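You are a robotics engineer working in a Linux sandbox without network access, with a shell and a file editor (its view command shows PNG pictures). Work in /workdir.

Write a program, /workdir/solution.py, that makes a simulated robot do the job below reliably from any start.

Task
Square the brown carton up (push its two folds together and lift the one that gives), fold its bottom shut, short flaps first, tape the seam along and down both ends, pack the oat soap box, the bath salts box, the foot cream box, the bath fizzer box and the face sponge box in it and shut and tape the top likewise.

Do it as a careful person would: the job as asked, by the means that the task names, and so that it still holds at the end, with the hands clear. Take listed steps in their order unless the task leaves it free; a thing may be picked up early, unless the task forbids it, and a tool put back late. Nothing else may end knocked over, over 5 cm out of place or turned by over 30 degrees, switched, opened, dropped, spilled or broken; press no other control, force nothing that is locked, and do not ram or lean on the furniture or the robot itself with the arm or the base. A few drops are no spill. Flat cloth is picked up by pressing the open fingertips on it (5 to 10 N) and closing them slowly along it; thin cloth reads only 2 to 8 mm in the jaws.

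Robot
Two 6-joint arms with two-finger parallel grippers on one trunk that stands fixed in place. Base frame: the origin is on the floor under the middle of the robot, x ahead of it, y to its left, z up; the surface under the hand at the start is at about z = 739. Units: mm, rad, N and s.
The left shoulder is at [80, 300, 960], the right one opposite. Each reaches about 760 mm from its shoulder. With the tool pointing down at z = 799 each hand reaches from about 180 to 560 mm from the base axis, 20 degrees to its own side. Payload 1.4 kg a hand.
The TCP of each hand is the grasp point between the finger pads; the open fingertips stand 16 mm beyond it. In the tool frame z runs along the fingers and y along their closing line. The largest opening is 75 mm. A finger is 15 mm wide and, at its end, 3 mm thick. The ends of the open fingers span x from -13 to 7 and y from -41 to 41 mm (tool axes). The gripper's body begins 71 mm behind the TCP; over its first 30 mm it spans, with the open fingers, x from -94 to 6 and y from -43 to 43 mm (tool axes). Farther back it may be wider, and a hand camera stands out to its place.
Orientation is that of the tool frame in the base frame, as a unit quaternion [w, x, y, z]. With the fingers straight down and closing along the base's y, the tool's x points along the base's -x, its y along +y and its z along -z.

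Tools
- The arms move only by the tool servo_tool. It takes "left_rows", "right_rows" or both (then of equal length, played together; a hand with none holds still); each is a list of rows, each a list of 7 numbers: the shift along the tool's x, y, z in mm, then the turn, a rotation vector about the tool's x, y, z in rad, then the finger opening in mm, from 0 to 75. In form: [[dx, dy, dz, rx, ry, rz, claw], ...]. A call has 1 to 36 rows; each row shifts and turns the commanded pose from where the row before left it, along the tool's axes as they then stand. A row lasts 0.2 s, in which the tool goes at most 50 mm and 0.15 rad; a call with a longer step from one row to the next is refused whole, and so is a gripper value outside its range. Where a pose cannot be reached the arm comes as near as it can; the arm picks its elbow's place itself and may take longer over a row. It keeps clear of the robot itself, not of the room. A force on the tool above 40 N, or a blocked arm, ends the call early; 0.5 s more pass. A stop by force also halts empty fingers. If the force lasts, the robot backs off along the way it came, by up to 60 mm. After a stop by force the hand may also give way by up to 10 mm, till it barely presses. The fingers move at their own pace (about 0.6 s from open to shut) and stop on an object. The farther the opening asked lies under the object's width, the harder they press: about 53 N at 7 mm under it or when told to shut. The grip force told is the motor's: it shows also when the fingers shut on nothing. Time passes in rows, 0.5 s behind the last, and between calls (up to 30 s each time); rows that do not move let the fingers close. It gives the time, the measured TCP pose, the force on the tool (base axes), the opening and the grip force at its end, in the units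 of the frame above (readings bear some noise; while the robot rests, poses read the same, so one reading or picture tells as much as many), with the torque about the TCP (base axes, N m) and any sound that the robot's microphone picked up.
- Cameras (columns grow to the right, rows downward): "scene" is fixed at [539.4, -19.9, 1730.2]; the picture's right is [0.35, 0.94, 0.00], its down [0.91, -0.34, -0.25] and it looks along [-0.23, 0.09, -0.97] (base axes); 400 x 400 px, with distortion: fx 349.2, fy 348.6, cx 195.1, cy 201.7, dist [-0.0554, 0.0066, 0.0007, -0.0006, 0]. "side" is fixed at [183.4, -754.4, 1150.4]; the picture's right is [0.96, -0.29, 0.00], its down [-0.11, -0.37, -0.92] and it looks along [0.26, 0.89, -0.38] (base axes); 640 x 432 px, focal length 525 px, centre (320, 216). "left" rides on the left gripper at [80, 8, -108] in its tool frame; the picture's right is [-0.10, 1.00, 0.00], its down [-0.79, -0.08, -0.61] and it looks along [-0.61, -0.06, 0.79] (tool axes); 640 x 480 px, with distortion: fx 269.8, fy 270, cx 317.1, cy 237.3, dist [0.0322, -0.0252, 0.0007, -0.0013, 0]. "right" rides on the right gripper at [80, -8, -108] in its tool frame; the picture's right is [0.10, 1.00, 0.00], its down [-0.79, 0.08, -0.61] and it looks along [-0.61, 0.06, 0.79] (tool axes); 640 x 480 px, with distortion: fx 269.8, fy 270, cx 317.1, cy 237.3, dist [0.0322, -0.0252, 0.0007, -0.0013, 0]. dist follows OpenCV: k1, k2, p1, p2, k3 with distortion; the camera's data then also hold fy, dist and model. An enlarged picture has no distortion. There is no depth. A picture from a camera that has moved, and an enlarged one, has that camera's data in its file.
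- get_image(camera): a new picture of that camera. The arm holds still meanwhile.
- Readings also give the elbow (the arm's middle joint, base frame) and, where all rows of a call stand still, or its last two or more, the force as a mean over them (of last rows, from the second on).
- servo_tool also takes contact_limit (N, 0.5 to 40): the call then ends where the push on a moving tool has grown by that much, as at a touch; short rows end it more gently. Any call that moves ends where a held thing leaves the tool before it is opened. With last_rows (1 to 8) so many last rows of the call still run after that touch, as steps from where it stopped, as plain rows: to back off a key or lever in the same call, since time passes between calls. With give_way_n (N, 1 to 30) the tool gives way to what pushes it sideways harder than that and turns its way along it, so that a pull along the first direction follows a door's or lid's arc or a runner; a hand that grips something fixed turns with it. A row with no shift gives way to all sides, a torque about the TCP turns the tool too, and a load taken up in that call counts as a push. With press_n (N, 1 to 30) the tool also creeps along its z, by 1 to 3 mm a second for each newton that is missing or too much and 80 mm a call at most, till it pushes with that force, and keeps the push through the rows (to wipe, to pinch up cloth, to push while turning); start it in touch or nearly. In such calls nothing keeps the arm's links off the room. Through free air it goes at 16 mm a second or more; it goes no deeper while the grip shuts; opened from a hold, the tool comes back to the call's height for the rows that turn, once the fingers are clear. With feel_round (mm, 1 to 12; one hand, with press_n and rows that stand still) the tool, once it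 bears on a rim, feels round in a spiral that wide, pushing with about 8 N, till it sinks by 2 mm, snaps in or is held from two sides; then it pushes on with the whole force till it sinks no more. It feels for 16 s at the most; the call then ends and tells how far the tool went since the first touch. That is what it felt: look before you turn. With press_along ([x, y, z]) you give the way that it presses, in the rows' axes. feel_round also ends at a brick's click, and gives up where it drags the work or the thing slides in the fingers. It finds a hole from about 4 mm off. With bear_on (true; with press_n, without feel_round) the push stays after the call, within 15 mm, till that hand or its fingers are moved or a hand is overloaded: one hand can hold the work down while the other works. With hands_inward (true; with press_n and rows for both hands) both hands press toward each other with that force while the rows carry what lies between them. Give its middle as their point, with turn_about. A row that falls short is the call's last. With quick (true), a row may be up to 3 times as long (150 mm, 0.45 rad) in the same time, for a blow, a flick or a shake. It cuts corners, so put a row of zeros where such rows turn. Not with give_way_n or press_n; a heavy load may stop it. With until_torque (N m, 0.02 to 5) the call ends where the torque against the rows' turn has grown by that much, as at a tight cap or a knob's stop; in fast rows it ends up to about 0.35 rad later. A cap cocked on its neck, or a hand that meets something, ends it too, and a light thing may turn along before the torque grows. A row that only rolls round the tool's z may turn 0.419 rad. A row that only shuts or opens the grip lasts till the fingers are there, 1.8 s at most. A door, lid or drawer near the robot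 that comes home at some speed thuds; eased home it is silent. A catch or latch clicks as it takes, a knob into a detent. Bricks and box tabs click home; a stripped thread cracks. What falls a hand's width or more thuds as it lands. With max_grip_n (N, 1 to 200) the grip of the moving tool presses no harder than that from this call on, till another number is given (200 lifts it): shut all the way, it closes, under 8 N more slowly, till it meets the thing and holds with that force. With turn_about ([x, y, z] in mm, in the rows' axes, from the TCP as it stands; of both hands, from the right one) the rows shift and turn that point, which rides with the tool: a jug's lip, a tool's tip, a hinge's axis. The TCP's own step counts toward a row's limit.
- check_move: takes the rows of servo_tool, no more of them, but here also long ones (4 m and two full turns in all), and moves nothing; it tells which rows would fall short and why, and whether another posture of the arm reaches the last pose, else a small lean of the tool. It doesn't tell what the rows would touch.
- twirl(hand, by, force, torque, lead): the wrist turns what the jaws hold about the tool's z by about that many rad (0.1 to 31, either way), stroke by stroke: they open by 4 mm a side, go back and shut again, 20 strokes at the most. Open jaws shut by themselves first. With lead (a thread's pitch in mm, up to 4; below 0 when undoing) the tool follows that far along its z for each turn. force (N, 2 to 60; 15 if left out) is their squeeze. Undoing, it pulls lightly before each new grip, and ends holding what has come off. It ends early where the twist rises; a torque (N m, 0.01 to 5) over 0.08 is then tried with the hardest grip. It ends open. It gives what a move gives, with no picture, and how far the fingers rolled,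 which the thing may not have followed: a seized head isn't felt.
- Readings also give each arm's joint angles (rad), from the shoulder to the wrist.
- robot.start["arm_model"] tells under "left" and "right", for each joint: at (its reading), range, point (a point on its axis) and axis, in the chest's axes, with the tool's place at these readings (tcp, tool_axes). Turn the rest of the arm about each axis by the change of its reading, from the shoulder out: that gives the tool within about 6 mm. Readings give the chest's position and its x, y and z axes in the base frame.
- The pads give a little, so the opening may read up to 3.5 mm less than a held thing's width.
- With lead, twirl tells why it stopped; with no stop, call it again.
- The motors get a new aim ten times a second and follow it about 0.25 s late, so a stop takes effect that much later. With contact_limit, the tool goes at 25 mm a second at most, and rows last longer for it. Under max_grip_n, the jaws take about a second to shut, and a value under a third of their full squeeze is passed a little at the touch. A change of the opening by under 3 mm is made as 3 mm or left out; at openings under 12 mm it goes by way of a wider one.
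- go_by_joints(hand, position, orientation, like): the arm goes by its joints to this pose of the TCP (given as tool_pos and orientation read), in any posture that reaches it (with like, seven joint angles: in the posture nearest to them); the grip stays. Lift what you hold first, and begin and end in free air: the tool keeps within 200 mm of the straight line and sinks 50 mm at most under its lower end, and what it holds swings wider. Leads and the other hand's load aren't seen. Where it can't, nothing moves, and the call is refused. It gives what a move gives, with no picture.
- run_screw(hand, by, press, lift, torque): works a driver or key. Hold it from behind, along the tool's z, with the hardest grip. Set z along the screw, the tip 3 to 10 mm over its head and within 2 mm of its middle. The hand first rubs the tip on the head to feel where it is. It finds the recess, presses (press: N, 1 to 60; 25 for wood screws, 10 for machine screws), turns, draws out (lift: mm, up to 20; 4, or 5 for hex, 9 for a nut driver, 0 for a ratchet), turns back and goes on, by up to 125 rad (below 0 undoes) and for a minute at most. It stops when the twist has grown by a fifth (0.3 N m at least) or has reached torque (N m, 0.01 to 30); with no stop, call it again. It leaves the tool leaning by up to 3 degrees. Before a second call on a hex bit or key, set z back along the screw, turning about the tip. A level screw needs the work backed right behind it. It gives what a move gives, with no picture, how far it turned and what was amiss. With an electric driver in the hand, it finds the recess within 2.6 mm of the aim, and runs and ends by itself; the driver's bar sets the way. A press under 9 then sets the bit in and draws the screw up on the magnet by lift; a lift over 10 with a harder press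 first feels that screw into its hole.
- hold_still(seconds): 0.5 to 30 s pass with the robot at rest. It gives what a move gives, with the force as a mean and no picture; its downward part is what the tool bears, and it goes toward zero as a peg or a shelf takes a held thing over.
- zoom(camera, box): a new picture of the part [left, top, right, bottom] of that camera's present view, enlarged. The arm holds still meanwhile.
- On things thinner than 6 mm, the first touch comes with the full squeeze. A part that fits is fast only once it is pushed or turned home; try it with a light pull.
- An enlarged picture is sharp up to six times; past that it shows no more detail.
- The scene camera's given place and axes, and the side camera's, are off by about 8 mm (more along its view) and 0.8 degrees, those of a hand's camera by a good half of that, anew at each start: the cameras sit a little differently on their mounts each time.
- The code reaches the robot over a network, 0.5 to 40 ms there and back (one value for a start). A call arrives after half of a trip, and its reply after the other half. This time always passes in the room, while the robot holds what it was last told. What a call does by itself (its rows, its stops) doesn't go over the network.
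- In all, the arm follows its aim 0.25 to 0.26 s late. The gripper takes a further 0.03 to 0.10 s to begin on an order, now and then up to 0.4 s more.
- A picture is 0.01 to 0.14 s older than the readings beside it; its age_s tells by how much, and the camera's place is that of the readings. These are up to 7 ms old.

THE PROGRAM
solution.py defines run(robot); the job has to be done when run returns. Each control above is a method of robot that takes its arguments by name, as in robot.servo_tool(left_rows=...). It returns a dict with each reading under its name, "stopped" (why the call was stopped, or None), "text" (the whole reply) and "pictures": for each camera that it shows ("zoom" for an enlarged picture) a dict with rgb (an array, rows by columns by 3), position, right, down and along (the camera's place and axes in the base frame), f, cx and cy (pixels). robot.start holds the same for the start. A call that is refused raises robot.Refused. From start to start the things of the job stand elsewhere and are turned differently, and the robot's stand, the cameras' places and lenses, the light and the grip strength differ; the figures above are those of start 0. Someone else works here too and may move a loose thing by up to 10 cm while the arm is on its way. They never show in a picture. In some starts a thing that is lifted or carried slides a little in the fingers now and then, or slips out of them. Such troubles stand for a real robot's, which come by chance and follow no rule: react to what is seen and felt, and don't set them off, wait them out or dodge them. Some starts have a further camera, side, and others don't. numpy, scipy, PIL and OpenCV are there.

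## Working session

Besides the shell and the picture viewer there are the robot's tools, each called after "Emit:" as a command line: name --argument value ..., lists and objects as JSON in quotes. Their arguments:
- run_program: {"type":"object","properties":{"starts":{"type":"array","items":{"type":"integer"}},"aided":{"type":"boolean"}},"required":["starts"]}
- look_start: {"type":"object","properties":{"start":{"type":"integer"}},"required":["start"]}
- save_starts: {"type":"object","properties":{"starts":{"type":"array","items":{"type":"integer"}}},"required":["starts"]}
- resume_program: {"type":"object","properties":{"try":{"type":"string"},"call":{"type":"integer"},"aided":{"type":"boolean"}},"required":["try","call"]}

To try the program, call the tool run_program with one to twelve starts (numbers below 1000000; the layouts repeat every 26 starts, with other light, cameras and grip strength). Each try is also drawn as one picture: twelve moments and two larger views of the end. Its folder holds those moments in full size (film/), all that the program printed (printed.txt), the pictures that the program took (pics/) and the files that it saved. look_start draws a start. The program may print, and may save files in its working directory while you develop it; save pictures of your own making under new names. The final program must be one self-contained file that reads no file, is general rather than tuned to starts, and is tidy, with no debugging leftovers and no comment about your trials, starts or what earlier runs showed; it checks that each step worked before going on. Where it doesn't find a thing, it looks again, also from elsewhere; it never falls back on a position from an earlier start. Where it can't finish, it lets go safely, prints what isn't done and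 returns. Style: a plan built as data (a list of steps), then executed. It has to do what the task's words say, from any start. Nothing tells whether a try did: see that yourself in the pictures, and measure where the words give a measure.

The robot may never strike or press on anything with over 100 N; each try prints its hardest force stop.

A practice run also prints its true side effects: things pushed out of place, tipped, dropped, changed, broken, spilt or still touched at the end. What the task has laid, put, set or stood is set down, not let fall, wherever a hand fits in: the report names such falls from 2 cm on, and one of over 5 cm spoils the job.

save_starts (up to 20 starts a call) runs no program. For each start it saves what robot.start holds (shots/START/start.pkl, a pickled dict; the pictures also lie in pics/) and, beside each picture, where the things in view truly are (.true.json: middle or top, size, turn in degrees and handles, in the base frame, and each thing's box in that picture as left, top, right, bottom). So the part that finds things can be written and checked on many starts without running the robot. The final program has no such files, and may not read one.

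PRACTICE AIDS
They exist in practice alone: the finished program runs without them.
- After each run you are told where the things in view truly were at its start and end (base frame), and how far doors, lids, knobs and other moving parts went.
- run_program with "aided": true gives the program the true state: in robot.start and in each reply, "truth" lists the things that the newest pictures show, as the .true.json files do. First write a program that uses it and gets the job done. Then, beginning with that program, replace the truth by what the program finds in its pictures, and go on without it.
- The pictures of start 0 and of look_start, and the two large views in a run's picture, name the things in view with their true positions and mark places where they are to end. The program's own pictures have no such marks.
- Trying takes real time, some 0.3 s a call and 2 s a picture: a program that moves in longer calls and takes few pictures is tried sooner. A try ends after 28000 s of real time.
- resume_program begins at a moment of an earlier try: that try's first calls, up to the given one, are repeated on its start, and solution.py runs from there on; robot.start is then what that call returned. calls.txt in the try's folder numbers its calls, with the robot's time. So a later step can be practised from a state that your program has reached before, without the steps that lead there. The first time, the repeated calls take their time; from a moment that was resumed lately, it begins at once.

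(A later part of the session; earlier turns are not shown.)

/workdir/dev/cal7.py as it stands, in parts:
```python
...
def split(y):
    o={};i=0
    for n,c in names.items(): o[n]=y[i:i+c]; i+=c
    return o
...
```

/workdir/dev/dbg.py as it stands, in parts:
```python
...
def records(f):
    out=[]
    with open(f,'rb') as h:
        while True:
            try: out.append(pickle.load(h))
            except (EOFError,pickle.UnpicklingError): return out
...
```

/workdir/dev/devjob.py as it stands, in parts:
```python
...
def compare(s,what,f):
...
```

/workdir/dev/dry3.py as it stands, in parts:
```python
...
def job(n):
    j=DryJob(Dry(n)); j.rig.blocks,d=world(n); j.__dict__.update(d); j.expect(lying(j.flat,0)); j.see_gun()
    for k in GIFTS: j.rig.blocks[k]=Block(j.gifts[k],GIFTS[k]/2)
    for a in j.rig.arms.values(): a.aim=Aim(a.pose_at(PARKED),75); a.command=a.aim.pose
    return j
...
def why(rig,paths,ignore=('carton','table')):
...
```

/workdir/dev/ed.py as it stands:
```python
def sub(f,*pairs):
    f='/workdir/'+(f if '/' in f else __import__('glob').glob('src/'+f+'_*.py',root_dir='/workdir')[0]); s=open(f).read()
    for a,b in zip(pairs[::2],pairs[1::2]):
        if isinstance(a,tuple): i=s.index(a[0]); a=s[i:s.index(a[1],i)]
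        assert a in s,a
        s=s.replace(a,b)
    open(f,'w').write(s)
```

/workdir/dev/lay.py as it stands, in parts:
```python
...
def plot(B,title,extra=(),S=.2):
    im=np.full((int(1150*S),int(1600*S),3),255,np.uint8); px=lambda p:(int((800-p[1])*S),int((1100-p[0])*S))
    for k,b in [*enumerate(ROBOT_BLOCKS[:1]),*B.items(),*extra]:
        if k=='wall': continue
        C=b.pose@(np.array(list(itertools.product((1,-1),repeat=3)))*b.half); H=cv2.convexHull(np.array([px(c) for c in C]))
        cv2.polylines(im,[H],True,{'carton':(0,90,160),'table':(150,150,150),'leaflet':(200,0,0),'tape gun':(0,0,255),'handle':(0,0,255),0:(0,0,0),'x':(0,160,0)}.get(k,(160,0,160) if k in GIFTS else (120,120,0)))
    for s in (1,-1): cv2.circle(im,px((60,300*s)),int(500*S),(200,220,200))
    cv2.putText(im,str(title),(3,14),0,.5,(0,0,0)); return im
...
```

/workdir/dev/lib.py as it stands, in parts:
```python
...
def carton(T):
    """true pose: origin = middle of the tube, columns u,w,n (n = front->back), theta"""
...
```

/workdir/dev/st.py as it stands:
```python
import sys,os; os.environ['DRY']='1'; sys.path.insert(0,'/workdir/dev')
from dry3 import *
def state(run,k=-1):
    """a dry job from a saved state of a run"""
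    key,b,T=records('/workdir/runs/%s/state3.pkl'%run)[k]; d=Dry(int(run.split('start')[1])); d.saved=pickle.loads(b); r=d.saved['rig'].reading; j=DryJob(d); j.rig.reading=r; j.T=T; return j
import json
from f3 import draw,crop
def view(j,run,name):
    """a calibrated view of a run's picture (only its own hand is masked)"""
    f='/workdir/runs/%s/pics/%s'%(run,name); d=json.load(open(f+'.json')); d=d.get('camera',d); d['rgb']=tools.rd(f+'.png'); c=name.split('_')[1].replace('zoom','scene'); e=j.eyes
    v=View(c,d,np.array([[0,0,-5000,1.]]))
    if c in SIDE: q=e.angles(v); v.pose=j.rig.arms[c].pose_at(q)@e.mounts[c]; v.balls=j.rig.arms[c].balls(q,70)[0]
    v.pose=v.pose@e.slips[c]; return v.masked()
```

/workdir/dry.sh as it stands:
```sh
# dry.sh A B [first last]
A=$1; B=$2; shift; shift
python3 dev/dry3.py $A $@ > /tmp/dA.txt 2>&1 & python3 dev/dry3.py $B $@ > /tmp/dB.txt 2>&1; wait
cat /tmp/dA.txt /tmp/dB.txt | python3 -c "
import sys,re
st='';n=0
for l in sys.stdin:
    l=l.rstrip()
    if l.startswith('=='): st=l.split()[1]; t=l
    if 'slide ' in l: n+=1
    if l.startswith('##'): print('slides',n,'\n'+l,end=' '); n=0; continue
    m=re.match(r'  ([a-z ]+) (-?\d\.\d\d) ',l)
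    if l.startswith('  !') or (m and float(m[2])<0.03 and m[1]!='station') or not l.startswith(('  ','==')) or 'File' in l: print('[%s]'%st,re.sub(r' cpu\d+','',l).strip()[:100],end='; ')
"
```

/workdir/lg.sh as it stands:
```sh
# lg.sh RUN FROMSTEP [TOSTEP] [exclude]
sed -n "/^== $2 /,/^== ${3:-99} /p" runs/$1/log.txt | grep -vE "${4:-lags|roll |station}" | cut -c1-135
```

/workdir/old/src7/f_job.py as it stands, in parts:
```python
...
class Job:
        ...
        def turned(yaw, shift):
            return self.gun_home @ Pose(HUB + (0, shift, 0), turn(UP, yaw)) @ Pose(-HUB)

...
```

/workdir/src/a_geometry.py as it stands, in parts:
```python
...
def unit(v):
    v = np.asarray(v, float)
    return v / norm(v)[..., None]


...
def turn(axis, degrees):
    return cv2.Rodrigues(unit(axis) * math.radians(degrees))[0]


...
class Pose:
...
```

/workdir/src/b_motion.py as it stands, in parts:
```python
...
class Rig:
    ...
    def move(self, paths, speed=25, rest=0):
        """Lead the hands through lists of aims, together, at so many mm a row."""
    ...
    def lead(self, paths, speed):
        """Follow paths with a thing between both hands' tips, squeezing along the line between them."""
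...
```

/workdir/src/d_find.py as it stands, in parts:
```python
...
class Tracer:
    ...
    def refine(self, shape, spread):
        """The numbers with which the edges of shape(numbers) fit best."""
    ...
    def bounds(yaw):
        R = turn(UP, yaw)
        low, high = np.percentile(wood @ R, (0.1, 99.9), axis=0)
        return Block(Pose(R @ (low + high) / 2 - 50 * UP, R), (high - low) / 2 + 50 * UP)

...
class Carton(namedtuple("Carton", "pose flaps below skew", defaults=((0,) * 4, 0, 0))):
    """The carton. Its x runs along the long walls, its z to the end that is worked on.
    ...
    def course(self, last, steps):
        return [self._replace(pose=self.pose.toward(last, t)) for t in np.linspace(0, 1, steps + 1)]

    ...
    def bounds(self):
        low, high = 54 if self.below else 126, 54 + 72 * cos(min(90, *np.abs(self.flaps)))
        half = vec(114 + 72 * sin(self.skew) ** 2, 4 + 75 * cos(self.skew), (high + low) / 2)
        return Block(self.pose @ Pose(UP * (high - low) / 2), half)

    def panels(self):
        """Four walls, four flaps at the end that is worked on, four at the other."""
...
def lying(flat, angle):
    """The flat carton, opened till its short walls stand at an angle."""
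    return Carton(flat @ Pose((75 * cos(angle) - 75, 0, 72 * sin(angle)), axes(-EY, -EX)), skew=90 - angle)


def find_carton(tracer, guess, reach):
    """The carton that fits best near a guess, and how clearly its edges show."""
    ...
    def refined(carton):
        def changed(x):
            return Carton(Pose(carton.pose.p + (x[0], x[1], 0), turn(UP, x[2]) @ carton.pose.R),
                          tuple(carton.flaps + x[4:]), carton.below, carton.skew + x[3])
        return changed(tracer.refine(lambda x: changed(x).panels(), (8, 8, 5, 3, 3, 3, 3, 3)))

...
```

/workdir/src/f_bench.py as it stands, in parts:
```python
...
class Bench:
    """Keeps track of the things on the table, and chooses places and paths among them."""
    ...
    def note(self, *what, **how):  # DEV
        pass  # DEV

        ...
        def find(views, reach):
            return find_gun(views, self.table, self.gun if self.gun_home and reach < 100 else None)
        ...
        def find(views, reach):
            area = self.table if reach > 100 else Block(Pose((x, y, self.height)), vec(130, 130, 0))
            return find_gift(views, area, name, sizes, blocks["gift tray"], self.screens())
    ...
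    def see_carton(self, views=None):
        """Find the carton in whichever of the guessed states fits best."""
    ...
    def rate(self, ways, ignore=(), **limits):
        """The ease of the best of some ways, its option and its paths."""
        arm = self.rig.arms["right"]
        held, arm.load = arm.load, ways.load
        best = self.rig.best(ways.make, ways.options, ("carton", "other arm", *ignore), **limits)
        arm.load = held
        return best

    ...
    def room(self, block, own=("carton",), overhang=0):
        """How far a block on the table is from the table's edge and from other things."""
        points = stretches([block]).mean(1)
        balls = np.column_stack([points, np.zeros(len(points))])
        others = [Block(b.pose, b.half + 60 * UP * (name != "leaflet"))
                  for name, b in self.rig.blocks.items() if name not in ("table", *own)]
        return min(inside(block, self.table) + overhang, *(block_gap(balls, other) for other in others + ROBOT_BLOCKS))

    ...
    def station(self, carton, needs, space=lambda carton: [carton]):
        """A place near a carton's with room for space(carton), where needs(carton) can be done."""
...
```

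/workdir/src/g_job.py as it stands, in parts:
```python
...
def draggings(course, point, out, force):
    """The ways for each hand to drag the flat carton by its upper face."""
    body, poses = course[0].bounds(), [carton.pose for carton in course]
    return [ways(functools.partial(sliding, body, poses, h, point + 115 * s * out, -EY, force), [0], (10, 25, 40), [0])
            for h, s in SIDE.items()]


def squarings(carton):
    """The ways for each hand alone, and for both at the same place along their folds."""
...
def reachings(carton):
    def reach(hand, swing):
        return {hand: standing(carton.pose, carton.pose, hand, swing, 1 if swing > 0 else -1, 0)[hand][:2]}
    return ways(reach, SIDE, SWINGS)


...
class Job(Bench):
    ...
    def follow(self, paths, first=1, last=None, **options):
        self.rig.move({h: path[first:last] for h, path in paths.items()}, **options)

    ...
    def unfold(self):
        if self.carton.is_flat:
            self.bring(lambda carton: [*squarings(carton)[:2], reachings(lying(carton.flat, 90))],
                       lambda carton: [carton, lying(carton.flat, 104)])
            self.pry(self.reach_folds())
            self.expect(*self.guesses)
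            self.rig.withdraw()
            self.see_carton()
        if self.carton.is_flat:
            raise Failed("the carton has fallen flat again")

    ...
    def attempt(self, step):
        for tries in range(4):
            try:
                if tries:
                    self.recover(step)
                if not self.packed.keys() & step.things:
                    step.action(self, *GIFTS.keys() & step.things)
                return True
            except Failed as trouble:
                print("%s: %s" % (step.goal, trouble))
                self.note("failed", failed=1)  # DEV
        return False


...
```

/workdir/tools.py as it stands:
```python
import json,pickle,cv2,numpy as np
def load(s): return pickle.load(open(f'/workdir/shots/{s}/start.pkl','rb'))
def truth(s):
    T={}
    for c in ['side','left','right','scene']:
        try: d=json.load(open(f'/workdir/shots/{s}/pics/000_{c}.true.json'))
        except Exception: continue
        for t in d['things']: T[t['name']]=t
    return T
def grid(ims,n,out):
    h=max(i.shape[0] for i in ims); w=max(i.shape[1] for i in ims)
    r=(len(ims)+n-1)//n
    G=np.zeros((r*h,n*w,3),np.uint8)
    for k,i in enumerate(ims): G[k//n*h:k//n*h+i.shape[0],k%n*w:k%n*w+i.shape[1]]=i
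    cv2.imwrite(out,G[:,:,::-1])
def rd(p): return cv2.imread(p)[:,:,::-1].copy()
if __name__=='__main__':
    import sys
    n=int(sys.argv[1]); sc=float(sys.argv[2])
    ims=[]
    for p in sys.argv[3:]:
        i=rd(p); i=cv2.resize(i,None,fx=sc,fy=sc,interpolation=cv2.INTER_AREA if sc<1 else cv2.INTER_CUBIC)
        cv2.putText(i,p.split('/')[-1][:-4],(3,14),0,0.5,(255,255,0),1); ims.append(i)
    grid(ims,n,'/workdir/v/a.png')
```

```bash
cd /workdir && cat > /tmp/sq.py <<'E'
import sys; sys.path.insert(0,'/workdir/dev')
from dry3 import *
for n in map(int,sys.argv[1].split(',')):
    j=job(n)
    for ang in (98,104):
        t=time.time()
        c=j.station(j.carton,lambda carton: [*squarings(carton)[:2], reachings(lying(carton.flat, 90))],lambda carton: [carton, lying(carton.flat, ang)])
        print(n,ang,'rooms',[round(j.room(s.bounds(),overhang=55)) for s in (c,lying(c.flat,ang))],'t%.0f'%(time.time()-t))
        for w in (*squarings(c),reachings(lying(c.flat,90))):
            e,o,p=j.rate(w,['table'],enough=.3); print('  %.2f'%e,o)
            if e<.06 and len(p)==2: why(j.rig,p)
E
(python3 /tmp/sq.py 0,3,6 >/tmp/a.txt 2>&1 &  python3 /tmp/sq.py 20,17,9 >/tmp/b.txt 2>&1; wait); cat /tmp/a.txt /tmp/b.txt
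```

```text
  station -0.12 (452 -72.1 110 153) cpu6
0 98 rooms [9, -1] t6
  0.14 (-20, 30, 0.6)
  -0.00 (20, 30, 0.4)
  -0.00 ((20, 36, 0.2), (20, 30, 0.4))
    left 0.75:face s 0.00:gift t 0.18:gift t 0.17:gift t 0.03:gift t
    right 0.22:reach -0.00:tape g -0.00:tape g 0.46:reach 0.82:reach
  0.15 ('left', 12)
  station -0.17 (392 -102 74 15) cpu12
0 104 rooms [0, -6] t5
  0.37 (0, 30, 0.2)
  -0.08 (-20, 30, 0)
  -0.08 ((-20, 42, 0.2), (-20, 30, 0))
    left 0.69:reach 0.56:gift t 0.61:gift t 0.57:gift t 0.19:bath f
    right 0.18:0 -0.08:tape t -0.08:tape t 0.32:0 0.77:j2
  0.01 ('left', 72)
  station -0.06 (486 -177 77 48) cpu7
3 98 rooms [18, 4] t8
  0.17 (-20, 30, 0.4)
  0.04 (-20, 30, 0.6)
  0.04 ((-20, 42, 0.4), (-20, 30, 0.6))
    left 0.31:reach 0.29:gift t 0.35:reach 0.46:reach 0.05:face s
    right 0.55:tape g 0.04:tape t 0.04:tape t 0.66:j2 0.67:j2
  0.79 ('left', 12)
  station -0.13 (486 -177 101 0) cpu15
3 104 rooms [7, -6] t6
  0.36 (-20, 30, 0.6)
  -0.13 (0, 30, 0.2)
  -0.13 ((0, 42, 0), (0, 30, 0.2))
    left 0.21:reach 0.27:reach 0.20:reach 0.31:reach -0.08:bath f
    right -0.09:reach -0.13:tape g -0.13:tape g 0.16:reach 0.59:reach
  0.37 ('left', 12)
  station 0.12 (417 -249 75 157) cpu3
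6 98 rooms [30, 22] t3
  0.34 (0, 30, 0.6)
  0.35 (20, 30, 0)
  0.29 ((20, 30, 0.6), (20, 30, 0))
  0.24 ('right', 0)
  station 0.11 (432 -259 71 166) cpu7
6 104 rooms [22, 21] t4
  0.31 (-20, 30, 0.6)
  0.24 (20, 30, 0)
  0.18 ((20, 36, 0.6), (20, 30, 0))
  0.34 ('left', 60)
  station -0.05 (472 -189 65.8 83) cpu7
20 98 rooms [9, 6] t8
  0.06 (20, 30, 0.6)
  0.15 (0, 30, 0.6)
  0.01 ((-20, 30, 0.4), (-20, 36, 0.4))
    left 0.06:reach 0.13:reach 0.12:reach 0.25:reach 0.01:oat so
    right 0.31:0 0.02:tape g 0.02:tape g 0.53:0 0.61:j2
  0.66 ('left', 12)
  station -0.10 (397 -189 69.8 0) cpu17
20 104 rooms [21, -3] t9
  0.33 (20, 30, 0.4)
  -0.09 (20, 30, 0.2)
  -0.09 ((20, 42, 0.2), (20, 30, 0.2))
    left 0.02:reach 0.10:reach 0.07:reach 0.21:reach 0.14:oat so
    right 0.19:0 -0.09:tape g -0.09:tape g 0.35:0 0.73:j2
  0.22 ('right', 0)
  station -0.04 (483 75.6 113 96.1) cpu4
17 98 rooms [6, 5] t4
  0.28 (20, 30, 0)
  0.28 (-20, 36, 0.6)
  0.19 ((-20, 30, 0), (-20, 42, 0.6))
  0.34 ('left', 12)
  station -0.07 (468 65.6 121 98.1) cpu9
17 104 rooms [3, 6] t4
  0.21 (20, 30, 0.2)
  0.09 (-20, 36, 0.6)
  0.09 ((-20, 36, 0.2), (-20, 36, 0.6))
  0.29 ('left', 12)
  station -0.03 (445 -242 60 58) cpu5
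9 98 rooms [17, 5] t6
  0.08 (-20, 30, 0.6)
  0.11 (-20, 30, 0)
  0.08 ((-20, 30, 0.6), (-20, 36, 0))
  0.65 ('left', 12)
  station -0.11 (430 -242 60 68.2) cpu12
9 104 rooms [13, -1] t6
  0.10 (0, 30, 0.6)
  0.00 (0, 42, 0)
  0.00 ((0, 36, 0.6), (0, 42, 0))
    left 0.10:reach 0.16:reach 0.15:reach 0.25:reach 0.03:oat so
    right 0.43:0 0.00:tape t 0.00:tape t 0.26:0 0.81:j2
  0.50 ('left', 12)
```

```bash
cd /workdir && sed -i 's/lying(carton.flat, 104)/lying(carton.flat, 98)/' src/g_job.py && cat dev/lay.py && time sh dry.sh 0,3,6,9 12,15,17,20 1 5
```

```text
import sys; sys.path.insert(0,'/workdir/dev')
from dry3 import *
def plot(B,title,extra=(),S=.2):
    im=np.full((int(1150*S),int(1600*S),3),255,np.uint8); px=lambda p:(int((800-p[1])*S),int((1100-p[0])*S))
    for k,b in [*enumerate(ROBOT_BLOCKS[:1]),*B.items(),*extra]:
        if k=='wall': continue
        C=b.pose@(np.array(list(itertools.product((1,-1),repeat=3)))*b.half); H=cv2.convexHull(np.array([px(c) for c in C]))
        cv2.polylines(im,[H],True,{'carton':(0,90,160),'table':(150,150,150),'leaflet':(200,0,0),'tape gun':(0,0,255),'handle':(0,0,255),0:(0,0,0),'x':(0,160,0)}.get(k,(160,0,160) if k in GIFTS else (120,120,0)))
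    for s in (1,-1): cv2.circle(im,px((60,300*s)),int(500*S),(200,220,200))
    cv2.putText(im,str(title),(3,14),0,.5,(0,0,0)); return im
if __name__=='__main__':
    I=[]
    for n in range(13,26):
        try: I.append(plot(job(n).rig.blocks,n,S=.18))
        except Exception as e: print(n,e)
    while len(I)%5: I.append(I[0]*0)
    cv2.imwrite('/workdir/v/a.png',np.vstack([np.hstack(I[k:k+5]) for k in range(0,len(I),5)]))
slides 0 
##### 0 [1] squaring -0.00 ((20 36 0.2) (20 30 0.4)); [1] ! ('left', 593, 319, 285, 121) margin 1.07 ['gift tray']; [1] ! ('left', 593, 319, 308, 298) margin 0.61 ['gift tray']; [2] ! ('left', 593, 328, 285, 121) margin 0.67 ['gift tray']; [3] ! ('left', 593, 354, 118) margin 0.54 [0]; slides 2 
##### 3 [1] ! ('right', 593, 319, 285, 121) margin 0.75 ['tape tray']; [1] ! ('right', 593, 319, 302, 298) margin 0.75 ['tape tray']; slides 1 
##### 6 [1] push the carton's folds together and lift the one that gives: the arms have no room for moving the c; slides 0 
##### 9 [2] squaring -0.05 ((-20 36 0.6) (-20 42 0.2)); [2] ! ('left', 593, 328, 285, 121) margin 0.27 ['gift tray']; slides 1 
##### 12 [3] standing the carton up 0.01 (right -36 -1); [3] ! ('right', 593, 354, 118) margin 0.57 [0]; slides 1 
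##### 15 [1] squaring 0.00 ((-20 42 0.6) (-20 30 0.4)); [3] standing the carton up 0.00 (right -72 -1); [3] ! ('right', 593, 354, 118) margin 0.06 [0]; slides 0 
##### 17 slides 1 
##### 20 [1] squaring 0.01 ((-20 30 0.4) (-20 36 0.4)); [2] squaring 0.01 ((-20 30 0.4) (-20 42 0.2)); 
real	6m3.836s
user	9m30.427s
sys	0m0.296s
```

```bash
cd /workdir && cat > /tmp/l6.py <<'E'
import sys; sys.path.insert(0,'/workdir/dev')
from lay import *
I=[]
for n in (6,0,3,9,15,20):
    j=job(n); c0=j.carton
    c=j.station(j.carton,lambda carton: [*squarings(carton)[:2], reachings(lying(carton.flat, 90))],lambda carton: [carton, lying(carton.flat, 98)])
    I.append(plot(j.rig.blocks,n,[('x',c.bounds())],S=.27))
    if n==6:
        rough=c0.course(c.pose,4); print([round(j.room(s.bounds(),overhang=55)) for s in rough])
        for along in (0,35,-35):
            for w in draggings(rough,vec(25,-3,along),EX,5):
                e,o,p=j.rate(w,['table']); print(along,round(e,2),o); why(j.rig,p)
cv2.imwrite('/workdir/v/a.png',np.vstack([np.hstack(I[k:k+3]) for k in range(0,len(I),3)]))
E
python3 /tmp/l6.py; grep -A8 '##### 6' /tmp/dA.txt
```

```text
  station 0.12 (417 -249 75 157) cpu3
[26, 31, 29, 29, 30]
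0 0.49 (0, 40, 0)
    left 0.74:reach 0.81:reach 0.76:near0 0.76:reach 0.70:reach 0.63:reach 0.56:reach 0.56:reach 0.49:reach
0 -1.05 (0, 40, 0)
    right -0.70:0 -0.68:0 -0.53:0 -0.29:0 0.03:0 0.21:j2 0.35:j2 0.36:j2 0.45:j2
35 0.68 (0, 40, 0)
    left 0.96:reach 1.04:reach 0.76:near0 0.76:near0 0.76:near0 0.76:near0 0.76:reach 0.75:reach 0.68:reach
35 -1.15 (0, 25, 0)
    right -0.08:0 -0.76:0 -0.77:0 -0.56:0 -0.49:0 -0.24:0 0.33:0 0.33:0 0.36:0
-35 0.3 (0, 40, 0)
    left 0.52:reach 0.58:reach 0.59:reach 0.53:reach 0.48:reach 0.42:reach 0.36:reach 0.36:reach 0.30:reach
-35 -0.9 (0, 10, 0)
    right 0.45:0 -0.53:0 -0.53:0 0.07:0 0.68:0 0.94:j2 1.00:near0 0.99:j3 0.76:j3
  station -0.12 (452 -72.1 110 153) cpu5
  station -0.06 (486 -177 77 48) cpu7
  station -0.03 (445 -242 60 58) cpu5
  station 0.00 (446 -89.7 98.6 0) cpu5
  station -0.05 (472 -189 65.8 83) cpu7
##### 6
== 1 push the carton's folds (0 s, #1)
  station 0.12 (417 -249 75 157) cpu3
push the carton's folds together and lift the one that gives: the arms have no room for moving the carton
##### 9
== 1 push the carton's folds (0 s, #1)
  station -0.03 (445 -242 60 58) cpu5
  slide 0.12 (445,-242/59 ([25. -3. 35.] [1. 0. 0.] ((0 40 0) (0 10 0)))) cpu5
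  lags  (0,0/0,0 0,0/0,0 0,0/0,0 0,0/0,0 0,0/0,0) cpu6
```

View /workdir/v/a.png

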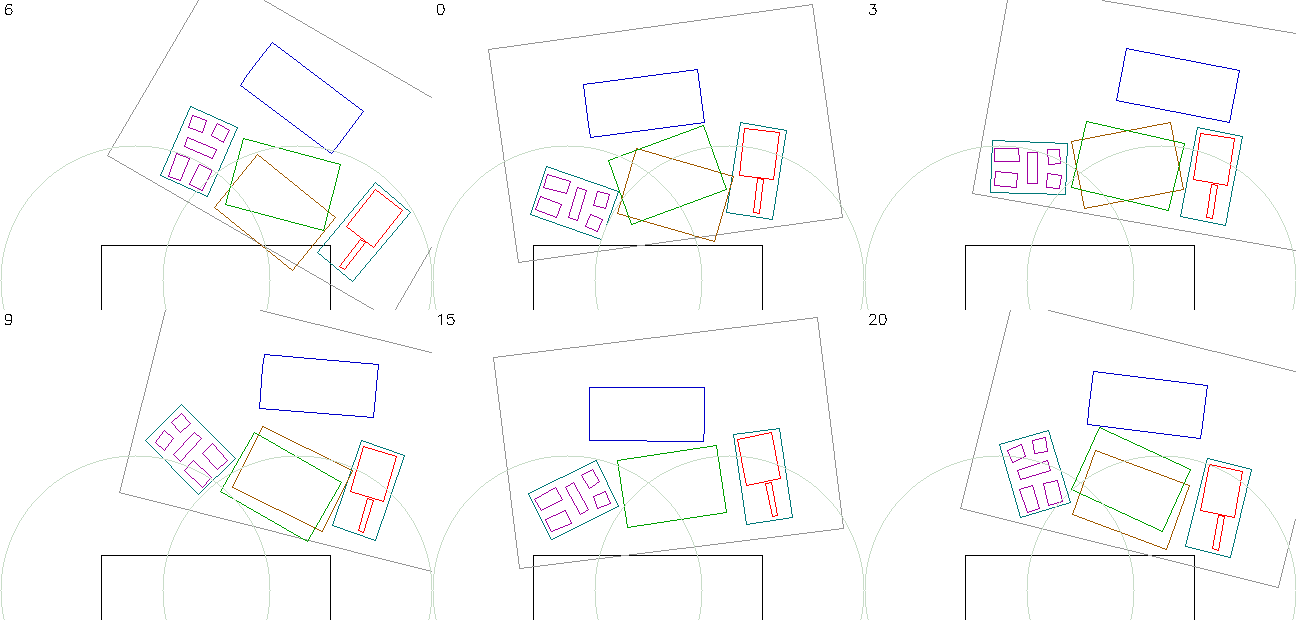

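```bash
cd /workdir && python3 - <<'E'
import sys; sys.path.insert(0,'dev')
from ed import sub
sub('g',"""point + 115 * s * out, -EY, force), [0], (10, 25, 40), [0])
            for h, s in SIDE.items()]""","""point + s * out, -EY, force),
                 (0, 75, -75), (10, 25, 40), [0]) for h, s in SIDE.items()]""",
"[(vec(25, -3, along), EX) for along in (0, 35, -35)]","[(vec(x, -3, along), (140 - x) * EX) for x in (25, 65) for along in (0, 35, -35)]")
E
python3 dev/dry3.py 6 1 2; sh lg.sh 085_start18 7 8 station; sed -n '/== 7/,$p' runs/085_start18/log.txt | grep -E "station|lags" | cut -c1-250; ls runs/085_start18 runs/085_start18/film
```

```text
##### 6
== 1 push the carton's folds (0 s, #1)
  station 0.12 (417 -249 75 157) cpu3
  slide 0.28 (416,-249/75 ([ 25.  -3. -35.] [115.   0.   0.] ((75 40 0) (75 10 0)))) cpu3
  lags  (0,0/0,0 0,0/0,0 0,0/0,0 0,0/0,0 0,0/0,0 0,0/0,0 0,0/0,0 0,0/0,0 0,0/0,0) cpu3
  station 0.24 (417 -249 75 0) cpu3
  squaring 0.20 ((0 36 0.6) (0 30 0)) cpu3
  shut  ([ 0. -0.  0.] [-0.  0. -0.] 382 14) cpu4
== 7 turn the carton over (1077 s, #580)
  slide 0.25 (445,-42/124 ([60.  0. 10.] [0. 1. 0.] ((-75 40 45) (75 10 30)))) 
  lags  (8,4/3,1 3,2/-3,1 2,1/-4,0 2,0/-5,0 1,0/-2,0 1,0/-1,-1 1,0/-1,-1) 
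   saw carton 448,-50 az124 sk-2.0 f0,3,1,-1 q59 | err -1,-1,0 a0.1 sk-1.9 f1,-99,-99,0
  slide 0.33 (387,-50/100 ([ 0.  0. 10.] [1. 0. 0.] ((0 10 45) (0 40 45)))) 
  lags  (-5,0/16,3 1,5/1,-1 -2,3/4,0 0,4/3,-1 0,4/2,-1 0,3/4,-2 0,3/4,-2) 
   saw carton 402,-50 az98 sk-1.2 f-1,3,1,-2 q59 | err 0,-2,0 a0.8 sk-1.9 f1,-99,-99,0
  slide 0.33 (387,-49/98 ([ 0.  0. 10.] [1. 0. 0.] ((0 10 45) (0 10 45)))) 
  lags  (1,5/14,0 0,6/4,-1 0,4/3,-2) 
   saw carton 395,-52 az100 sk-1.9 f0,3,0,-2 q60 | err -1,-1,0 a0.5 sk-1.9 f1,-99,-99,0
  turning the carton over 0.37 (0 10 55) 
  turning the carton over 0.34 (0 40 45) 
  lags  (0,15/31,-10 7,17/12,-17 -1,18/13,-22 2,22/6,-25 -1,25/9,-29 0,33/6,-29 -5,35/8,-30) 
   saw carton NOTHING 33,28
   saw carton NOTHING 32,31
   saw carton NOTHING 30,30
turn the carton over: the carton is not to be seen
  tips [  24.6 -178.3  178. ] [-204.1 -175.6  217.7] [575, 398]
#650 L e[-5 -1  3] F[0 1 0] w75 R e[-4 -3 -1] F[1 1 0] w75 c[466  82 840] az7 w0 th88.1 kb90 fb90 lb90 kt8 lt1
   saw carton NOTHING 34,29
   saw carton NOTHING 32,30
   saw carton NOTHING 32,30
turn the carton over: the carton is not to be seen
  tips [  26.5 -178.6  177.1] [-203.8 -176.8  217.3] [573, 562]
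#673 L e[-4  1  3] F[0 0 0] w75 R e[-3 -2  0] F[ 0 -1  0] w75 c[466  82 840] az7 w0 th88.1 kb90 fb90 lb90 kt8 lt1
   saw carton NOTHING 33,27
   saw carton NOTHING 32,27
   saw carton NOTHING 31,31
turn the carton over: the carton is not to be seen
  tips [  25.  -178.   177.5] [-203.7 -177.1  217.4] [573, 562]
#696 L e[-4  0  3] F[1 0 0] w75 R e[-3 -2  0] F[0 0 0] w75 c[466  82 840] az7 w0 th88.1 kb90 fb90 lb90 kt8 lt1
STOPPED
  station 0.10 (386 -42.1 101 216) 
  lags  (8,4/3,1 3,2/-3,1 2,1/-4,0 2,0/-5,0 1,0/-2,0 1,0/-1,-1 1,0/-1,-1) 
  station 0.13 (388 -50 100 108) 
  lags  (-5,0/16,3 1,5/1,-1 -2,3/4,0 0,4/3,-1 0,4/2,-1 0,3/4,-2 0,3/4,-2) 
  station 0.15 (387 -50 98.9 15) 
  lags  (1,5/14,0 0,6/4,-1 0,4/3,-2) 
  station 0.17 (395 -51.8 100 0) 
  lags  (0,15/31,-10 7,17/12,-17 -1,18/13,-22 2,22/6,-25 -1,25/9,-29 0,33/6,-29 -5,35/8,-30) 
runs/085_start18:
calls.txt
film
film.png
log.txt
pics
printed.txt
solution.py
state3.pkl
views.pkl

runs/085_start18/film:
00_0s.png
01_58s.png
02_136s.png
03_214s.png
04_301s.png
05_406s.png
06_599s.png
07_734s.png
08_884s.png
09_1030s.png
10_1238s.png
11_1344s.png
```

```bash
cd /workdir && grep -h -A1 "turning the carton over" runs/08[345]_start*/log.txt | grep lags | cut -c9-120; python3 - <<'E'
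import re,glob,numpy as np
M=[]
for f in sorted(glob.glob('/workdir/runs/08[45]_start*/log.txt')):
    for l in open(f):
        if 'lags' in l:
            a=np.array(re.findall(r'(-?\d+),(-?\d+)/(-?\d+),(-?\d+)',l),float)
            if len(a): M.append((int(np.hypot(a[:,0]-a[:,2],a[:,1]-a[:,3]).max()),int((a[:,1]-a[:,3]).max()),int(max(np.hypot(*a[0,:2]),np.hypot(*a[0,2:])))))
print(*sorted(M))
E
```

```text
(-6,0/5,-4 0,2/3,-3 -1,2/3,-4 0,3/1,-4 -2,4/0,-4 -3,4/-1,-5 3,5/4,-5) 
(-2,2/8,-6 1,5/3,-4 -4,4/4,-5 0,4/-2,-7 0,4/0,-7 -2,4/-2,-7 2,5/0,-7) 
(0,15/31,-10 7,17/12,-17 -1,18/13,-22 2,22/6,-25 -1,25/9,-29 0,33/6,-29 -5,35/8,-30) 
(-4,0/4,-5 0,2/2,-3 -1,2/0,-4 0,4/0,-4 0,4/0,-4 -2,3/5,-5 0,6/0,-5) 
(0,1/4,-6 1,3/1,-4 -2,3/2,-4 -1,4/-1,-5 -1,4/-1,-5 -1,4/0,-6 0,5/2,-5) 
(1, 0, 4) (2, 0, 4) (5, 4, 9) (6, -5, 7) (6, 3, 5) (6, 4, 4) (7, 3, 8) (7, 6, 5) (7, 7, 4) (7, 7, 5) (8, 7, 9) (8, 8, 7) (8, 8, 13) (9, 1, 5) (9, 7, 8) (9, 9, 5) (10, -3, 7) (10, -2, 7) (10, 0, 4) (10, 4, 9) (10, 6, 10) (10, 7, 5) (10, 10, 4) (10, 10, 7) (10, 10, 8) (11, -3, 7) (11, 5, 5) (11, 9, 7) (11, 10, 8) (11, 11, 6) (11, 11, 6) (12, -3, 7) (12, -3, 7) (12, 1, 4) (12, 2, 6) (13, 0, 3) (13, 7, 14) (14, -11, 12) (14, 1, 7) (15, -4, 8) (15, -4, 8) (16, -5, 8) (16, -4, 8) (16, -3, 9) (16, 3, 12) (16, 10, 15) (16, 14, 9) (18, 1, 6) (18, 5, 4) (19, -5, 8) (19, 2, 14) (20, 9, 3) (21, 6, 16) (24, -2, 7) (49, 49, 5) (66, 65, 32)
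```

```bash
cd /workdir && sh lg.sh 085_start17 1 | cut -c1-150 | tail -32; cat dev/f3.py
```

```text
   saw carton 466,103 az116 sk53.5 f-1,1,-2,0 q56,28,36,37,31,29 | err 2,5,-3 a0.3 sk54.5 f1,0,0,0
  squaring -0.12 (30 0.55 20) 
  >> stopped in row 9 (left hand): the force on the tool passed its limit at 40 N (the readings are from after the stop); the commanded
square the carton up: stopped in row 9 (left hand): the force on the tool passed its limit at 40 N (the readings are from after the sto
  tips [191.6  33.4 -67.2] [-174.3  -50.5  -70.8] [575, 319, 276, 113]
#151 L e[0 0 0] F[0 2 3] w0 R e[0 0 0] F[0 0 0] w34 c[464  97 780] az115 w0 th35.5 
   saw carton 467,103 az116 sk53.2 f-1,0,-1,-1 q54,28,34,36,31,26 | err 3,6,-5 a0.5 sk54.5 f1,0,0,0
  squaring -0.14 (30 0.2 0) 
#168 square L e[ 2 -1 14] F[-7  9 13] w0 R e[-10   9   5] F[ 2 -1  2] w57 c[436 158 810] az121 w0 th100.3 lb1 lt2
#173 over L e[-1  0 -3] F[0 0 0] w0 R e[  7 -31  -1] F[ 2 -5 12] w57 c[414 206 789] az121 w0 th135.0 lb1 ft1
   saw carton 447,173 az120 sk-1.5 f1,2,1,-4 q52,30,30,30,26,29 | err 3,2,-7 a0.3 sk-2.4 f1,0,0,0
== 3 stand it with its (383 s, #182)
  standing the carton up 0.15 (right -72 -1) 
   saw carton NOTHING 41,31
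   saw carton NOTHING 43,27
   saw carton NOTHING 43,26
stand it with its bottom up: the carton is not to be seen
  tips [-11.  168.4 122.2] [-240.5  149.4  125.9] [575, 354]
#203 L e[ 1 -1 -2] F[-1  0  2] w75 R e[ 0 -1  0] F[1 0 0] w74 c[464 150 866] az85 w-86 th79.0 kb-2 lb1
   saw carton NOTHING 43,25
   saw carton NOTHING 42,30
   saw carton NOTHING 40,26
stand it with its bottom up: the carton is not to be seen
  tips [-12.9 169.3 120.8] [-240.   149.3  126.5] [573, 562]
#226 L e[ 0 -3 -3] F[ 0  1 -1] w75 R e[ 0 -1  1] F[0 1 1] w74 c[464 150 866] az85 w-86 th79.0 kb-2 lb1
   saw carton NOTHING 44,28
   saw carton NOTHING 43,30
   saw carton NOTHING 42,26
stand it with its bottom up: the carton is not to be seen
  tips [-12.  167.5 119.8] [-239.7  149.4  127.4] [573, 562]
#249 L e[ 2 -3 -4] F[-1  1 -1] w75 R e[0 0 2] F[0 0 1] w74 c[464 150 866] az85 w-86 th79.0 kb-2 lb1
STOPPED
import sys; sys.path.insert(0,'/workdir/dev')
from dbg import *
from d_find import *
import tools
def draw(v,blocks,im=None,k=1,col=(0,255,255)):
    im=cv2.resize(v.rgb,None,fx=k,fy=k,interpolation=cv2.INTER_CUBIC) if im is None else im; E=stretches(blocks)
    for a,b in (v.pixels(E[in_sight(v,E.mean(1),blocks)])+.5)*k-.5: cv2.line(im,tuple(np.int32((a*.8+b*.2)*16)),tuple(np.int32((b*.8+a*.2)*16)),col,1,cv2.LINE_AA,4)
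    return im
def crop(v,blocks,size=320,pad=12):
    P=v.pixels(stretches(blocks)).reshape(-1,2); c=(P.min(0)+P.max(0))/2; h=np.ptp(P,axis=0).max()/2+pad; k=min(5,size/2/h)
    return cv2.getRectSubPix(draw(v,blocks,k=k),(size,size),tuple(map(float,c*k)))
if __name__=='__main__':
  ims=[]
  for s in map(int,sys.argv[1:]):
    V,T,e,z,m=pickle.load(open('cal/%d.pkl'%s,'rb')); t0=time.time()
    tb=find_table(V,z); o='%d table %d %s %.1fs'%(s,heading(tb.pose.R[:,0]),2*tb.half[:2],time.time()-t0)
    for n,g in GIFTS.items():
        p,l=spot(V,g.tint,tb,7+g.size[2]/2,30)
        P,q=Tracer(V[1:],g.tint).locate(solid(g.size),Pose(p),42,range(0,180,10))
        o+=' | %.1f %.1f %s %.0f'%(l,q,(P.p-T[n]['centre'])[:2].round().astype(int),wrap(heading(P.R[:,0])-T[n]['yaw'],90 if 'fizz' in n else 180))
    p,l=spot(V,RED,tb,65,50); c=Pose((102,-70,-29))
    P,q=Tracer(V[1:],RED).locate(lambda P:gun_shape(P@c),Pose(p),18,range(0,360,3)); P=P@c; G=T['red tape gun']
    print(o,'| gun %.1f %.1f'%(l,q),(P@(-237,46,0)-G['handles'][0]).round(),round(heading(P.R[:,0])-G['yaw'],1),'%.0fs'%(time.time()-t0))
    ims+=[crop(v,gun_shape(P),400) for v in (V[1],V[18],V[19])]
  tools.grid(ims[:6],3,'v/a.png')
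```

```bash
cd /workdir && python3 - <<'E'
import sys; sys.path.insert(0,'dev')
from ed import sub
sub('d',('    def refined(carton):','    yaws = range(-(reach'),'''    def refined(carton, tilt=0):
        def changed(x):
            pose = Pose(carton.pose.p + x[:3], Rotation.from_rotvec(np.radians(x[3:6])).as_matrix() @ carton.pose.R)
            return Carton(pose, tuple(carton.flaps + x[7:]), carton.below, carton.skew + x[6])
        return changed(tracer.refine(lambda x: changed(x).panels(), (8, 8, 2 * tilt, tilt, tilt, 5, 3, 3, 3, 3, 3)))

    wide = reach > NEAR
''',
'''    carton = max((refined(guess._replace(pose=pose)) for pose in poses), key=merit)
''','''    carton = max((refined(guess._replace(pose=pose, skew=guess.skew + more))
                  for pose in poses for more in {0, 10 * wide, -10 * wide}), key=merit)
''',
'''    return carton, tracer.support(carton.panels()).mean()''','''    return carton, tracer.support((refined(carton, 3) if wide else carton).panels()).mean()''',
'''    """The carton that fits best near a guess, and how clearly its edges show."""''','''    """The carton that fits best near a guess, and how clearly its edges show.

    A wide search allows for more skew, and for a foot that rests on something.
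    """''',
'HUB, HANDLE = ','NEAR, FAR = 48, 160\nHUB, HANDLE = ',
'''standing, it takes the end to the robot's left for its +x."""
        if pose.R[1, 0] > 0 or abs(pose.R[2, 2]) < 0.9:''','''once it has stood, it takes the end to the robot's left for its +x."""
        if pose.R[1, 0] > 0 or not (self.below or self.is_upright):''')
sub('f','find(views, 48) or find(views, 160)','find(views, NEAR) or find(views, FAR)','reach < 100','reach == NEAR','reach > 100','reach == FAR',
'''            fits = [find_carton(tracer, guess, reach) for guess in self.guesses]
            carton, support = max(fits, key=lambda fit: fit[1])
            self.supports = [fit[1] for fit in fits]  # DEV
            return carton if support > 0.48 else None
''','''            for yaw in (0, 90, -90, 180) if reach == FAR and self.guesses[0].below else [0]:
                fits = [find_carton(tracer, guess.moved((0, 0, yaw)), reach) for guess in self.guesses]
                carton, support = max(fits, key=lambda fit: fit[1])
                self.supports = [fit[1] for fit in fits]  # DEV
                if support > 0.48:
                    return carton.at(carton.pose) if yaw else carton
''',
'carton._replace(pose=Pose(carton.pose.p + move * (1, 1, 0), turn(UP, move[2]) @ carton.pose.R))','carton.moved(move)')
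sub('d','    def course(self','''    def moved(self, move):
        """The carton shifted along x and y, and turned."""
        return self._replace(pose=Pose(self.pose.p + (*move[:2], 0), turn(UP, move[2]) @ self.pose.R))

    def course(self''')
sub('e',"steps = [(course[0], 30, 50, 0), (course[0], 12, 0, 0), *((at, 0, 0, force) for at in course)]\n    return {hand: [aim(*step) for step in steps + [(course[-1], 12, 0, 0), (course[-1], 30, 50, 0)]]}",
"""first = [aim(course[0], *step) for step in ((30, 50, 0), (12, 0, 0), (5, 0, 0), (0, 0, 2))]
    last = [aim(course[-1], *step) for step in ((12, 0, 0), (30, 50, 0))]
    return {hand: first + [aim(at, 0, 0, force) for at in course] + last}""")
sub('g','''        self.follow(paths, 1, 2, speed=12)
        self.rig.lead({h: path[2:-2] for h, path in paths.items()}, 12)
        self.note("lags", option=self.rig.lags[4 - len''','''        self.rig.lead({h: path[1:-2] for h, path in paths.items()}, 12)
        self.note("lags", option=self.rig.lags[3 - len''',
'if self.carton.pose.R[2, 2] < first.pose.R[2, 2] + 0.5:','if abs(self.carton.pose.R[2, 2] - first.pose.R[2, 2]) < 0.5:')
sub('b','if max(map(norm, lags.values())) > 45:','if max(map(norm, lags.values())) > 45 or askew @ unit(line) > 24:','[-12:]','[-20:]')
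E
cat > /tmp/t.py <<'E'
import sys; sys.path.insert(0,'/workdir/dev')
from st import *
run=sys.argv[1]
j=state(run); R=[r for r in records('/workdir/runs/%s/views.pkl'%run) if r[0]=='carton'][-3:]
for w,V,T,c,*_ in R:
    if run.endswith('18'): j.guesses=[c]
    else: j.guesses=[c]
    j.rig.robot.T=T; t=time.time(); j.seek=lambda what,find,place,views: find(V,NEAR) or find(V,FAR)
    try: Bench.see_carton(j,V); print(compare(j,'carton',j.carton),time.time()-t)
    except Exception as e: print(e,j.supports,time.time()-t)
E
(python3 /tmp/t.py 085_start17 > /tmp/a.txt 2>&1 & python3 /tmp/t.py 085_start18; wait; cat /tmp/a.txt)
```

```text
549,95 az8 sk-1.8 f1,0,0,6 q62 | err -1,0,0 a-179.6 sk-1.9 f1,-99,-99,0 16.142712831497192
549,95 az8 sk-1.8 f1,0,0,9 q63 | err 0,1,1 a-179.7 sk-1.9 f1,8,-99,0 14.597550868988037
549,93 az8 sk-1.7 f1,0,0,8 q60 | err 83,11,-19 a0.7 sk-1.9 f1,8,-99,0 14.49366044998169
466,157 az85 sk9.7 f6,6,-9,-2 q54 | err 2,7,-4 a0.2 sk11.0 f1,0,0,-2 12.837281703948975
466,159 az84 sk9.7 f6,2,-9,-2 q56 | err 2,8,-4 a-0.2 sk11.0 f1,0,0,-2 10.239515542984009
'NoneType' object has no attribute 'bounds' [np.float64(0.4643065524863374)] 9.975190877914429
```

```bash
cd /workdir && sed -i 's/for tries in range(4):/for tries in range(6):/' src/g_job.py && grep -n "hold_still" runs/085_start18/calls.txt | head -5; cat dev/dbg.py; for s in 15 22 24; do echo == $s; sh lg.sh 085_start$s 4 5 | head -20; done
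```

```text
1:1 1.1 s hold_still
42:42 99.6 s hold_still
204:204 362.3 s hold_still
237:237 431.4 s hold_still
244:244 446.9 s hold_still
import sys,os,glob,pickle,time,copy; sys.path[:0]=['/workdir/src','/workdir/dev','/workdir']
from c_vision import *
from lib import carton as _carton
np.set_printoptions(precision=1,suppress=True,linewidth=170)
DRY=bool(os.environ.get('DRY'))
import b_motion as _b
_new=_b.Load.__new__
_b.Load.__new__=lambda c,*a,**k:_new(c,*(a if len(a)!=4 else (('tape gun','handle')*(a[1]>3),Pose(),*a)),**k)
_b.Arm.push,_b.Arm.astray=ZERO,False
def records(f):
    out=[]
    with open(f,'rb') as h:
        while True:
            try: out.append(pickle.load(h))
            except (EOFError,pickle.UnpicklingError): return out
class Spy:
    """wraps the robot: keeps truth, reports odd texts, saves state for resuming"""
    def __init__(s,robot):
        s._r=robot; s.Refused=robot.Refused; s.T={}; s.keep=None; s.start=robot.start; s.n=0
        if 'left_tool_pos' not in s.start: s.start=robot.hold_still(seconds=.5)
        s._note(s.start); s.last=s.start
    def __reduce__(s): return (int,())
    def _note(s,r):
        if r.get('truth'): s.T={**s.T,**{t['name'].replace('brown carton ',''):t for t in r['truth']}}
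    @staticmethod
    def key(r): return (r['clock'],*r['left_tool_pos'],*r['right_tool_pos'])
    def saved(s):
        if DRY: return s._r.saved
        key=s.key(s.start)
        if key[0]<1: return None
        for f in sorted(glob.glob('/workdir/runs/*/state3.pkl'))[::-1]:
            K=[(k,b) for k,b,T in records(f) if -.45<=key[0]-k[0]<35 and np.abs(np.array(k[1:])-key[1:]).max()<2.0]
            if K: return pickle.loads(K[-1][1])
        print('no saved state')
    def save(s,now=False):
        if now and s.keep and not DRY:
            with open('state3.pkl','ab') as f: pickle.dump((s.key(s.last),pickle.dumps(s.keep()),s.T),f)
    def __getattr__(s,n):
        f=getattr(s._r,n)
        def g(**k):
            s.n+=1
            r=f(**k)
            if 'left_tool_pos' in r: s.last=r
            if n=='servo_tool':
                s.T={}
                for l in r['text'].split('\n'):
                    if l and not l.startswith(('left_','right_','clock','chest','heard: rip')) and 'joints allow' not in l and 'stops so far' not in l: print('  >>',l[:250])
            s._note(r); return r
        return g
def true_carton(T,end):
    """Carton from truth; end=-1: z toward the bottom end, +1: toward the top end"""
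    from d_find import Carton
    c,R,th,o=_carton(T); z=R[:,1]*end; x=-R[:,0]; e='bottom' if end<0 else 'top'
    names=['left','front','right','back'] if end<0 else ['left','back','right','front']
    return Carton(Pose(c,axes(z,x)),tuple(T.get('%s %s flap'%(n,e),{}).get('now',np.nan) for n in names),90*(end>0),(th-90)*end)
def st(rig,n='',hands=SIDE):
    if DRY: return
    T=rig.robot.T; o=[n]
    for h in hands: o.append('%s e%s F%s w%.0f'%(h[0].upper(),np.round(rig.pose(h)@rig.arms[h].load.contact-rig.arms[h].aim.pose@rig.arms[h].load.contact).astype(int),np.round(rig.force(h)).astype(int),rig.width(h)))
    try:
        c,R,th,_=_carton(T); o.append('c%s az%d w%d th%.1f'%(np.round(c).astype(int),heading(-R[:,0]),np.degrees(np.arcsin(np.clip(R[2,1],-1,1))),th))
    except Exception: pass
    o.append(' '.join('%s%d'%(''.join(x[0] for x in k.replace('back','kack').split()[:2]),round(T[k]['now'])) for k in sorted(T,key=lambda k:k.split()[::-1]) if 'flap' in k and abs(T[k]['now'])>1))
    print(*o,flush=True)
def snap(rig,n,hands=SIDE,at=None,span=450):
    T={}
    if at is not None and 'side' in rig.cams:
        v=View('side',rig.cams['side'],None); h=min(215,span/2*v.focal[0]/norm(at-v.pose.p)); u,w=np.clip(v.pixels(at),h,v.size-h)
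        rig.robot.zoom(camera='side',box=[int(u-h),int(w-h),int(u+h),int(w+h)]); T=rig.robot.T
    rig.robot.get_image(camera='scene'); st(rig,n,hands)
== 15
== 4 fold the short bottom (345 s, #151)
  the short flaps 0.29 ((40 0) (15 0)) 
#154 in L e[20 20 46] F[-2  5 21] w0 R e[-14 -39  23] F[-8 -9 26] w0 c[432 -35 861] az80 w-89 th81.2 kb-3 fb-8 lb54 rb15
   saw carton 420,-18 az79 sk6.0 f32,0,12,-2 q53 | err -1,0,1 a0.5 sk6.4 f31,-2,11,-3
fold the short bottom flaps in: a short flap does not stay down
  tips [ 75.5 188.8 199.7] [-151.5  146.3  202.5] [575, 372]
#163 L e[-1  1 -1] F[1 0 0] w75 R e[ 0  5 -1] F[1 0 0] w75 c[421 -18 864] az79 w-89 th83.6 kb-3 fb-2 lb31 rb11 ft-6
   saw carton 421,-16 az79 sk6.0 f33,-1,11,-2 q53 | err -1,1,1 a0.1 sk6.4 f31,-2,11,-3
  slide 0.23 (420,-36/83 ([  0.   0. -22.] [1. 0. 0.] ((0 10 45) (0 10 45)))) 
   saw carton 426,-35 az87 sk6.7 f33,-1,11,-1 q53 | err -1,1,1 a1.1 sk6.7 f31,-2,11,-3
  the short flaps 0.50 ((15 0) (30 0)) 
#192 in L e[ 0 16 -3] F[ 0 -1  3] w0 R e[  8 -20  27] F[-1 -2 16] w0 c[452 -10 861] az87 w-89 th86.7 kb-3 fb-1 lb130 rb14 ft-16 lt3
   saw carton 447,19 az89 sk0.8 f81,1,14,-3 q53 | err -3,1,1 a1.0 sk0.2 f78,-1,14,-3
fold the short bottom flaps in: a short flap does not stay down
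  tips [ 84.  193.9 178.5] [-169.3  174.6  204.3] [575, 372]
#201 L e[-2  1  0] F[ 0 -1  0] w75 R e[0 5 1] F[0 1 0] w75 c[450  19 864] az88 w-89 th89.8 kb-3 fb-1 lb78 rb14 ft-6 lt1
   saw carton 446,20 az88 sk-0.4 f80,1,14,-5 q56 | err -4,1,1 a0.3 sk0.2 f78,-1,14,-3
fold the short bottom flaps in: the arms have no room for moving the carton
  tips [178.8 172.4 150.4] [-216.4  136.9  140.4] [575, 361, 185, 173]
#214 L e[-1  1  0] F[0 1 1] w75 R e[-2  2 -2] F[ 0 -1  0] w75 c[450  19 864] az88 w-89 th89.8 kb-3 fb-1 lb78 rb14 lt1 rt-1
== 22
== 4 fold the short bottom (235 s, #89)
  the short flaps 0.23 ((30 0) (40 0)) 
#92 in L e[ -4  36 -18] F[-1  0  1] w0 R e[-11 -26 -16] F[1 0 1] w0 c[ 426 -174  864] az81 w-90 th89.4 kb-3 lb14 rb72
   saw carton 425,-173 az80 sk0.5 f13,2,57,-6 q58 | err -1,1,1 a-0.6 sk0.7 f14,-1,56,-3
fold the short bottom flaps in: a short flap does not stay down
  tips [293.9 144.8 159.5] [ 16.  237.4 139.5] [575, 372]
#101 L e[ 0  0 -2] F[0 0 1] w74 R e[0 1 1] F[-1 -1  0] w75 c[ 426 -173  864] az81 w-89 th89.3 kb-3 lb14 rb56
   saw carton 424,-174 az81 sk0.7 f13,1,57,-6 q56 | err -1,0,1 a-0.3 sk0.7 f14,-1,56,-3
  slide 0.31 (454,-103/85 ([  0.   0. -22.] [1. 0. 0.] ((0 10 45) (0 10 45)))) 
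   saw carton NOTHING 48
   saw carton 445,-105 az91 sk4.6 f14,1,58,-5 q58 | err 0,0,1 a0.5 sk5.2 f14,-1,56,-3
  the short flaps 0.28 ((40 15) (15 -15)) 
#136 in L e[-6 11 -7] F[ 0 -3  4] w0 R e[ 3 -3  7] F[0 4 8] w0 c[453 -96 864] az87 w-89 th88.9 kb-4 lb144 rb143
   saw carton 444,-93 az89 sk0.5 f85,2,88,-6 q60 | err -2,0,1 a-1.0 sk1.5 f86,0,86,-3
== 5 fold the long bottom (384 s, #146)
== 24
== 4 fold the short bottom (348 s, #160)
  the short flaps 0.27 ((30 0) (40 0)) 
#163 in L e[17 18 41] F[-4  4 20] w0 R e[ -1 -10   4] F[-1  3  7] w0 c[449  14 862] az84 w-89 th93.1 kb-3 fb-1 lb55 rb128 lt-2 rt2
   saw carton 440,-24 az85 sk-0.0 f31,-1,86,0 q58 | err 0,0,1 a0.2 sk-0.1 f29,-1,84,-3
fold the short bottom flaps in: a short flap does not stay down
  tips [251.5 171.5 140.1] [-111.1  197.4  159.1] [575, 372]
#172 L e[ 4 -2  2] F[ 0 -1  0] w75 R e[2 1 2] F[0 0 0] w75 c[440 -24 865] az85 w-89 th90.1 kb-3 fb-1 lb29 rb84 ft-2 lt-1 rt1
   saw carton 439,-24 az86 sk0.2 f31,-1,87,-1 q57 | err -1,1,1 a0.7 sk-0.1 f29,-1,84,-3
  the short flaps 0.37 ((15 0) (15 0)) 
#188 in L e[0 0 6] F[ 2 -4  8] w0 R e[-11 -15 -13] F[1 4 4] w0 c[442 -36 864] az85 w-89 th88.8 kb-3 fb-1 lb144 rb149 lt-1 rt1
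   saw carton 367,-48 az59 sk1.2 f87,-2,91,-1 q60 | err 0,0,1 a-0.1 sk1.5 f86,-2,90,-3
== 5 fold the long bottom (447 s, #198)
```

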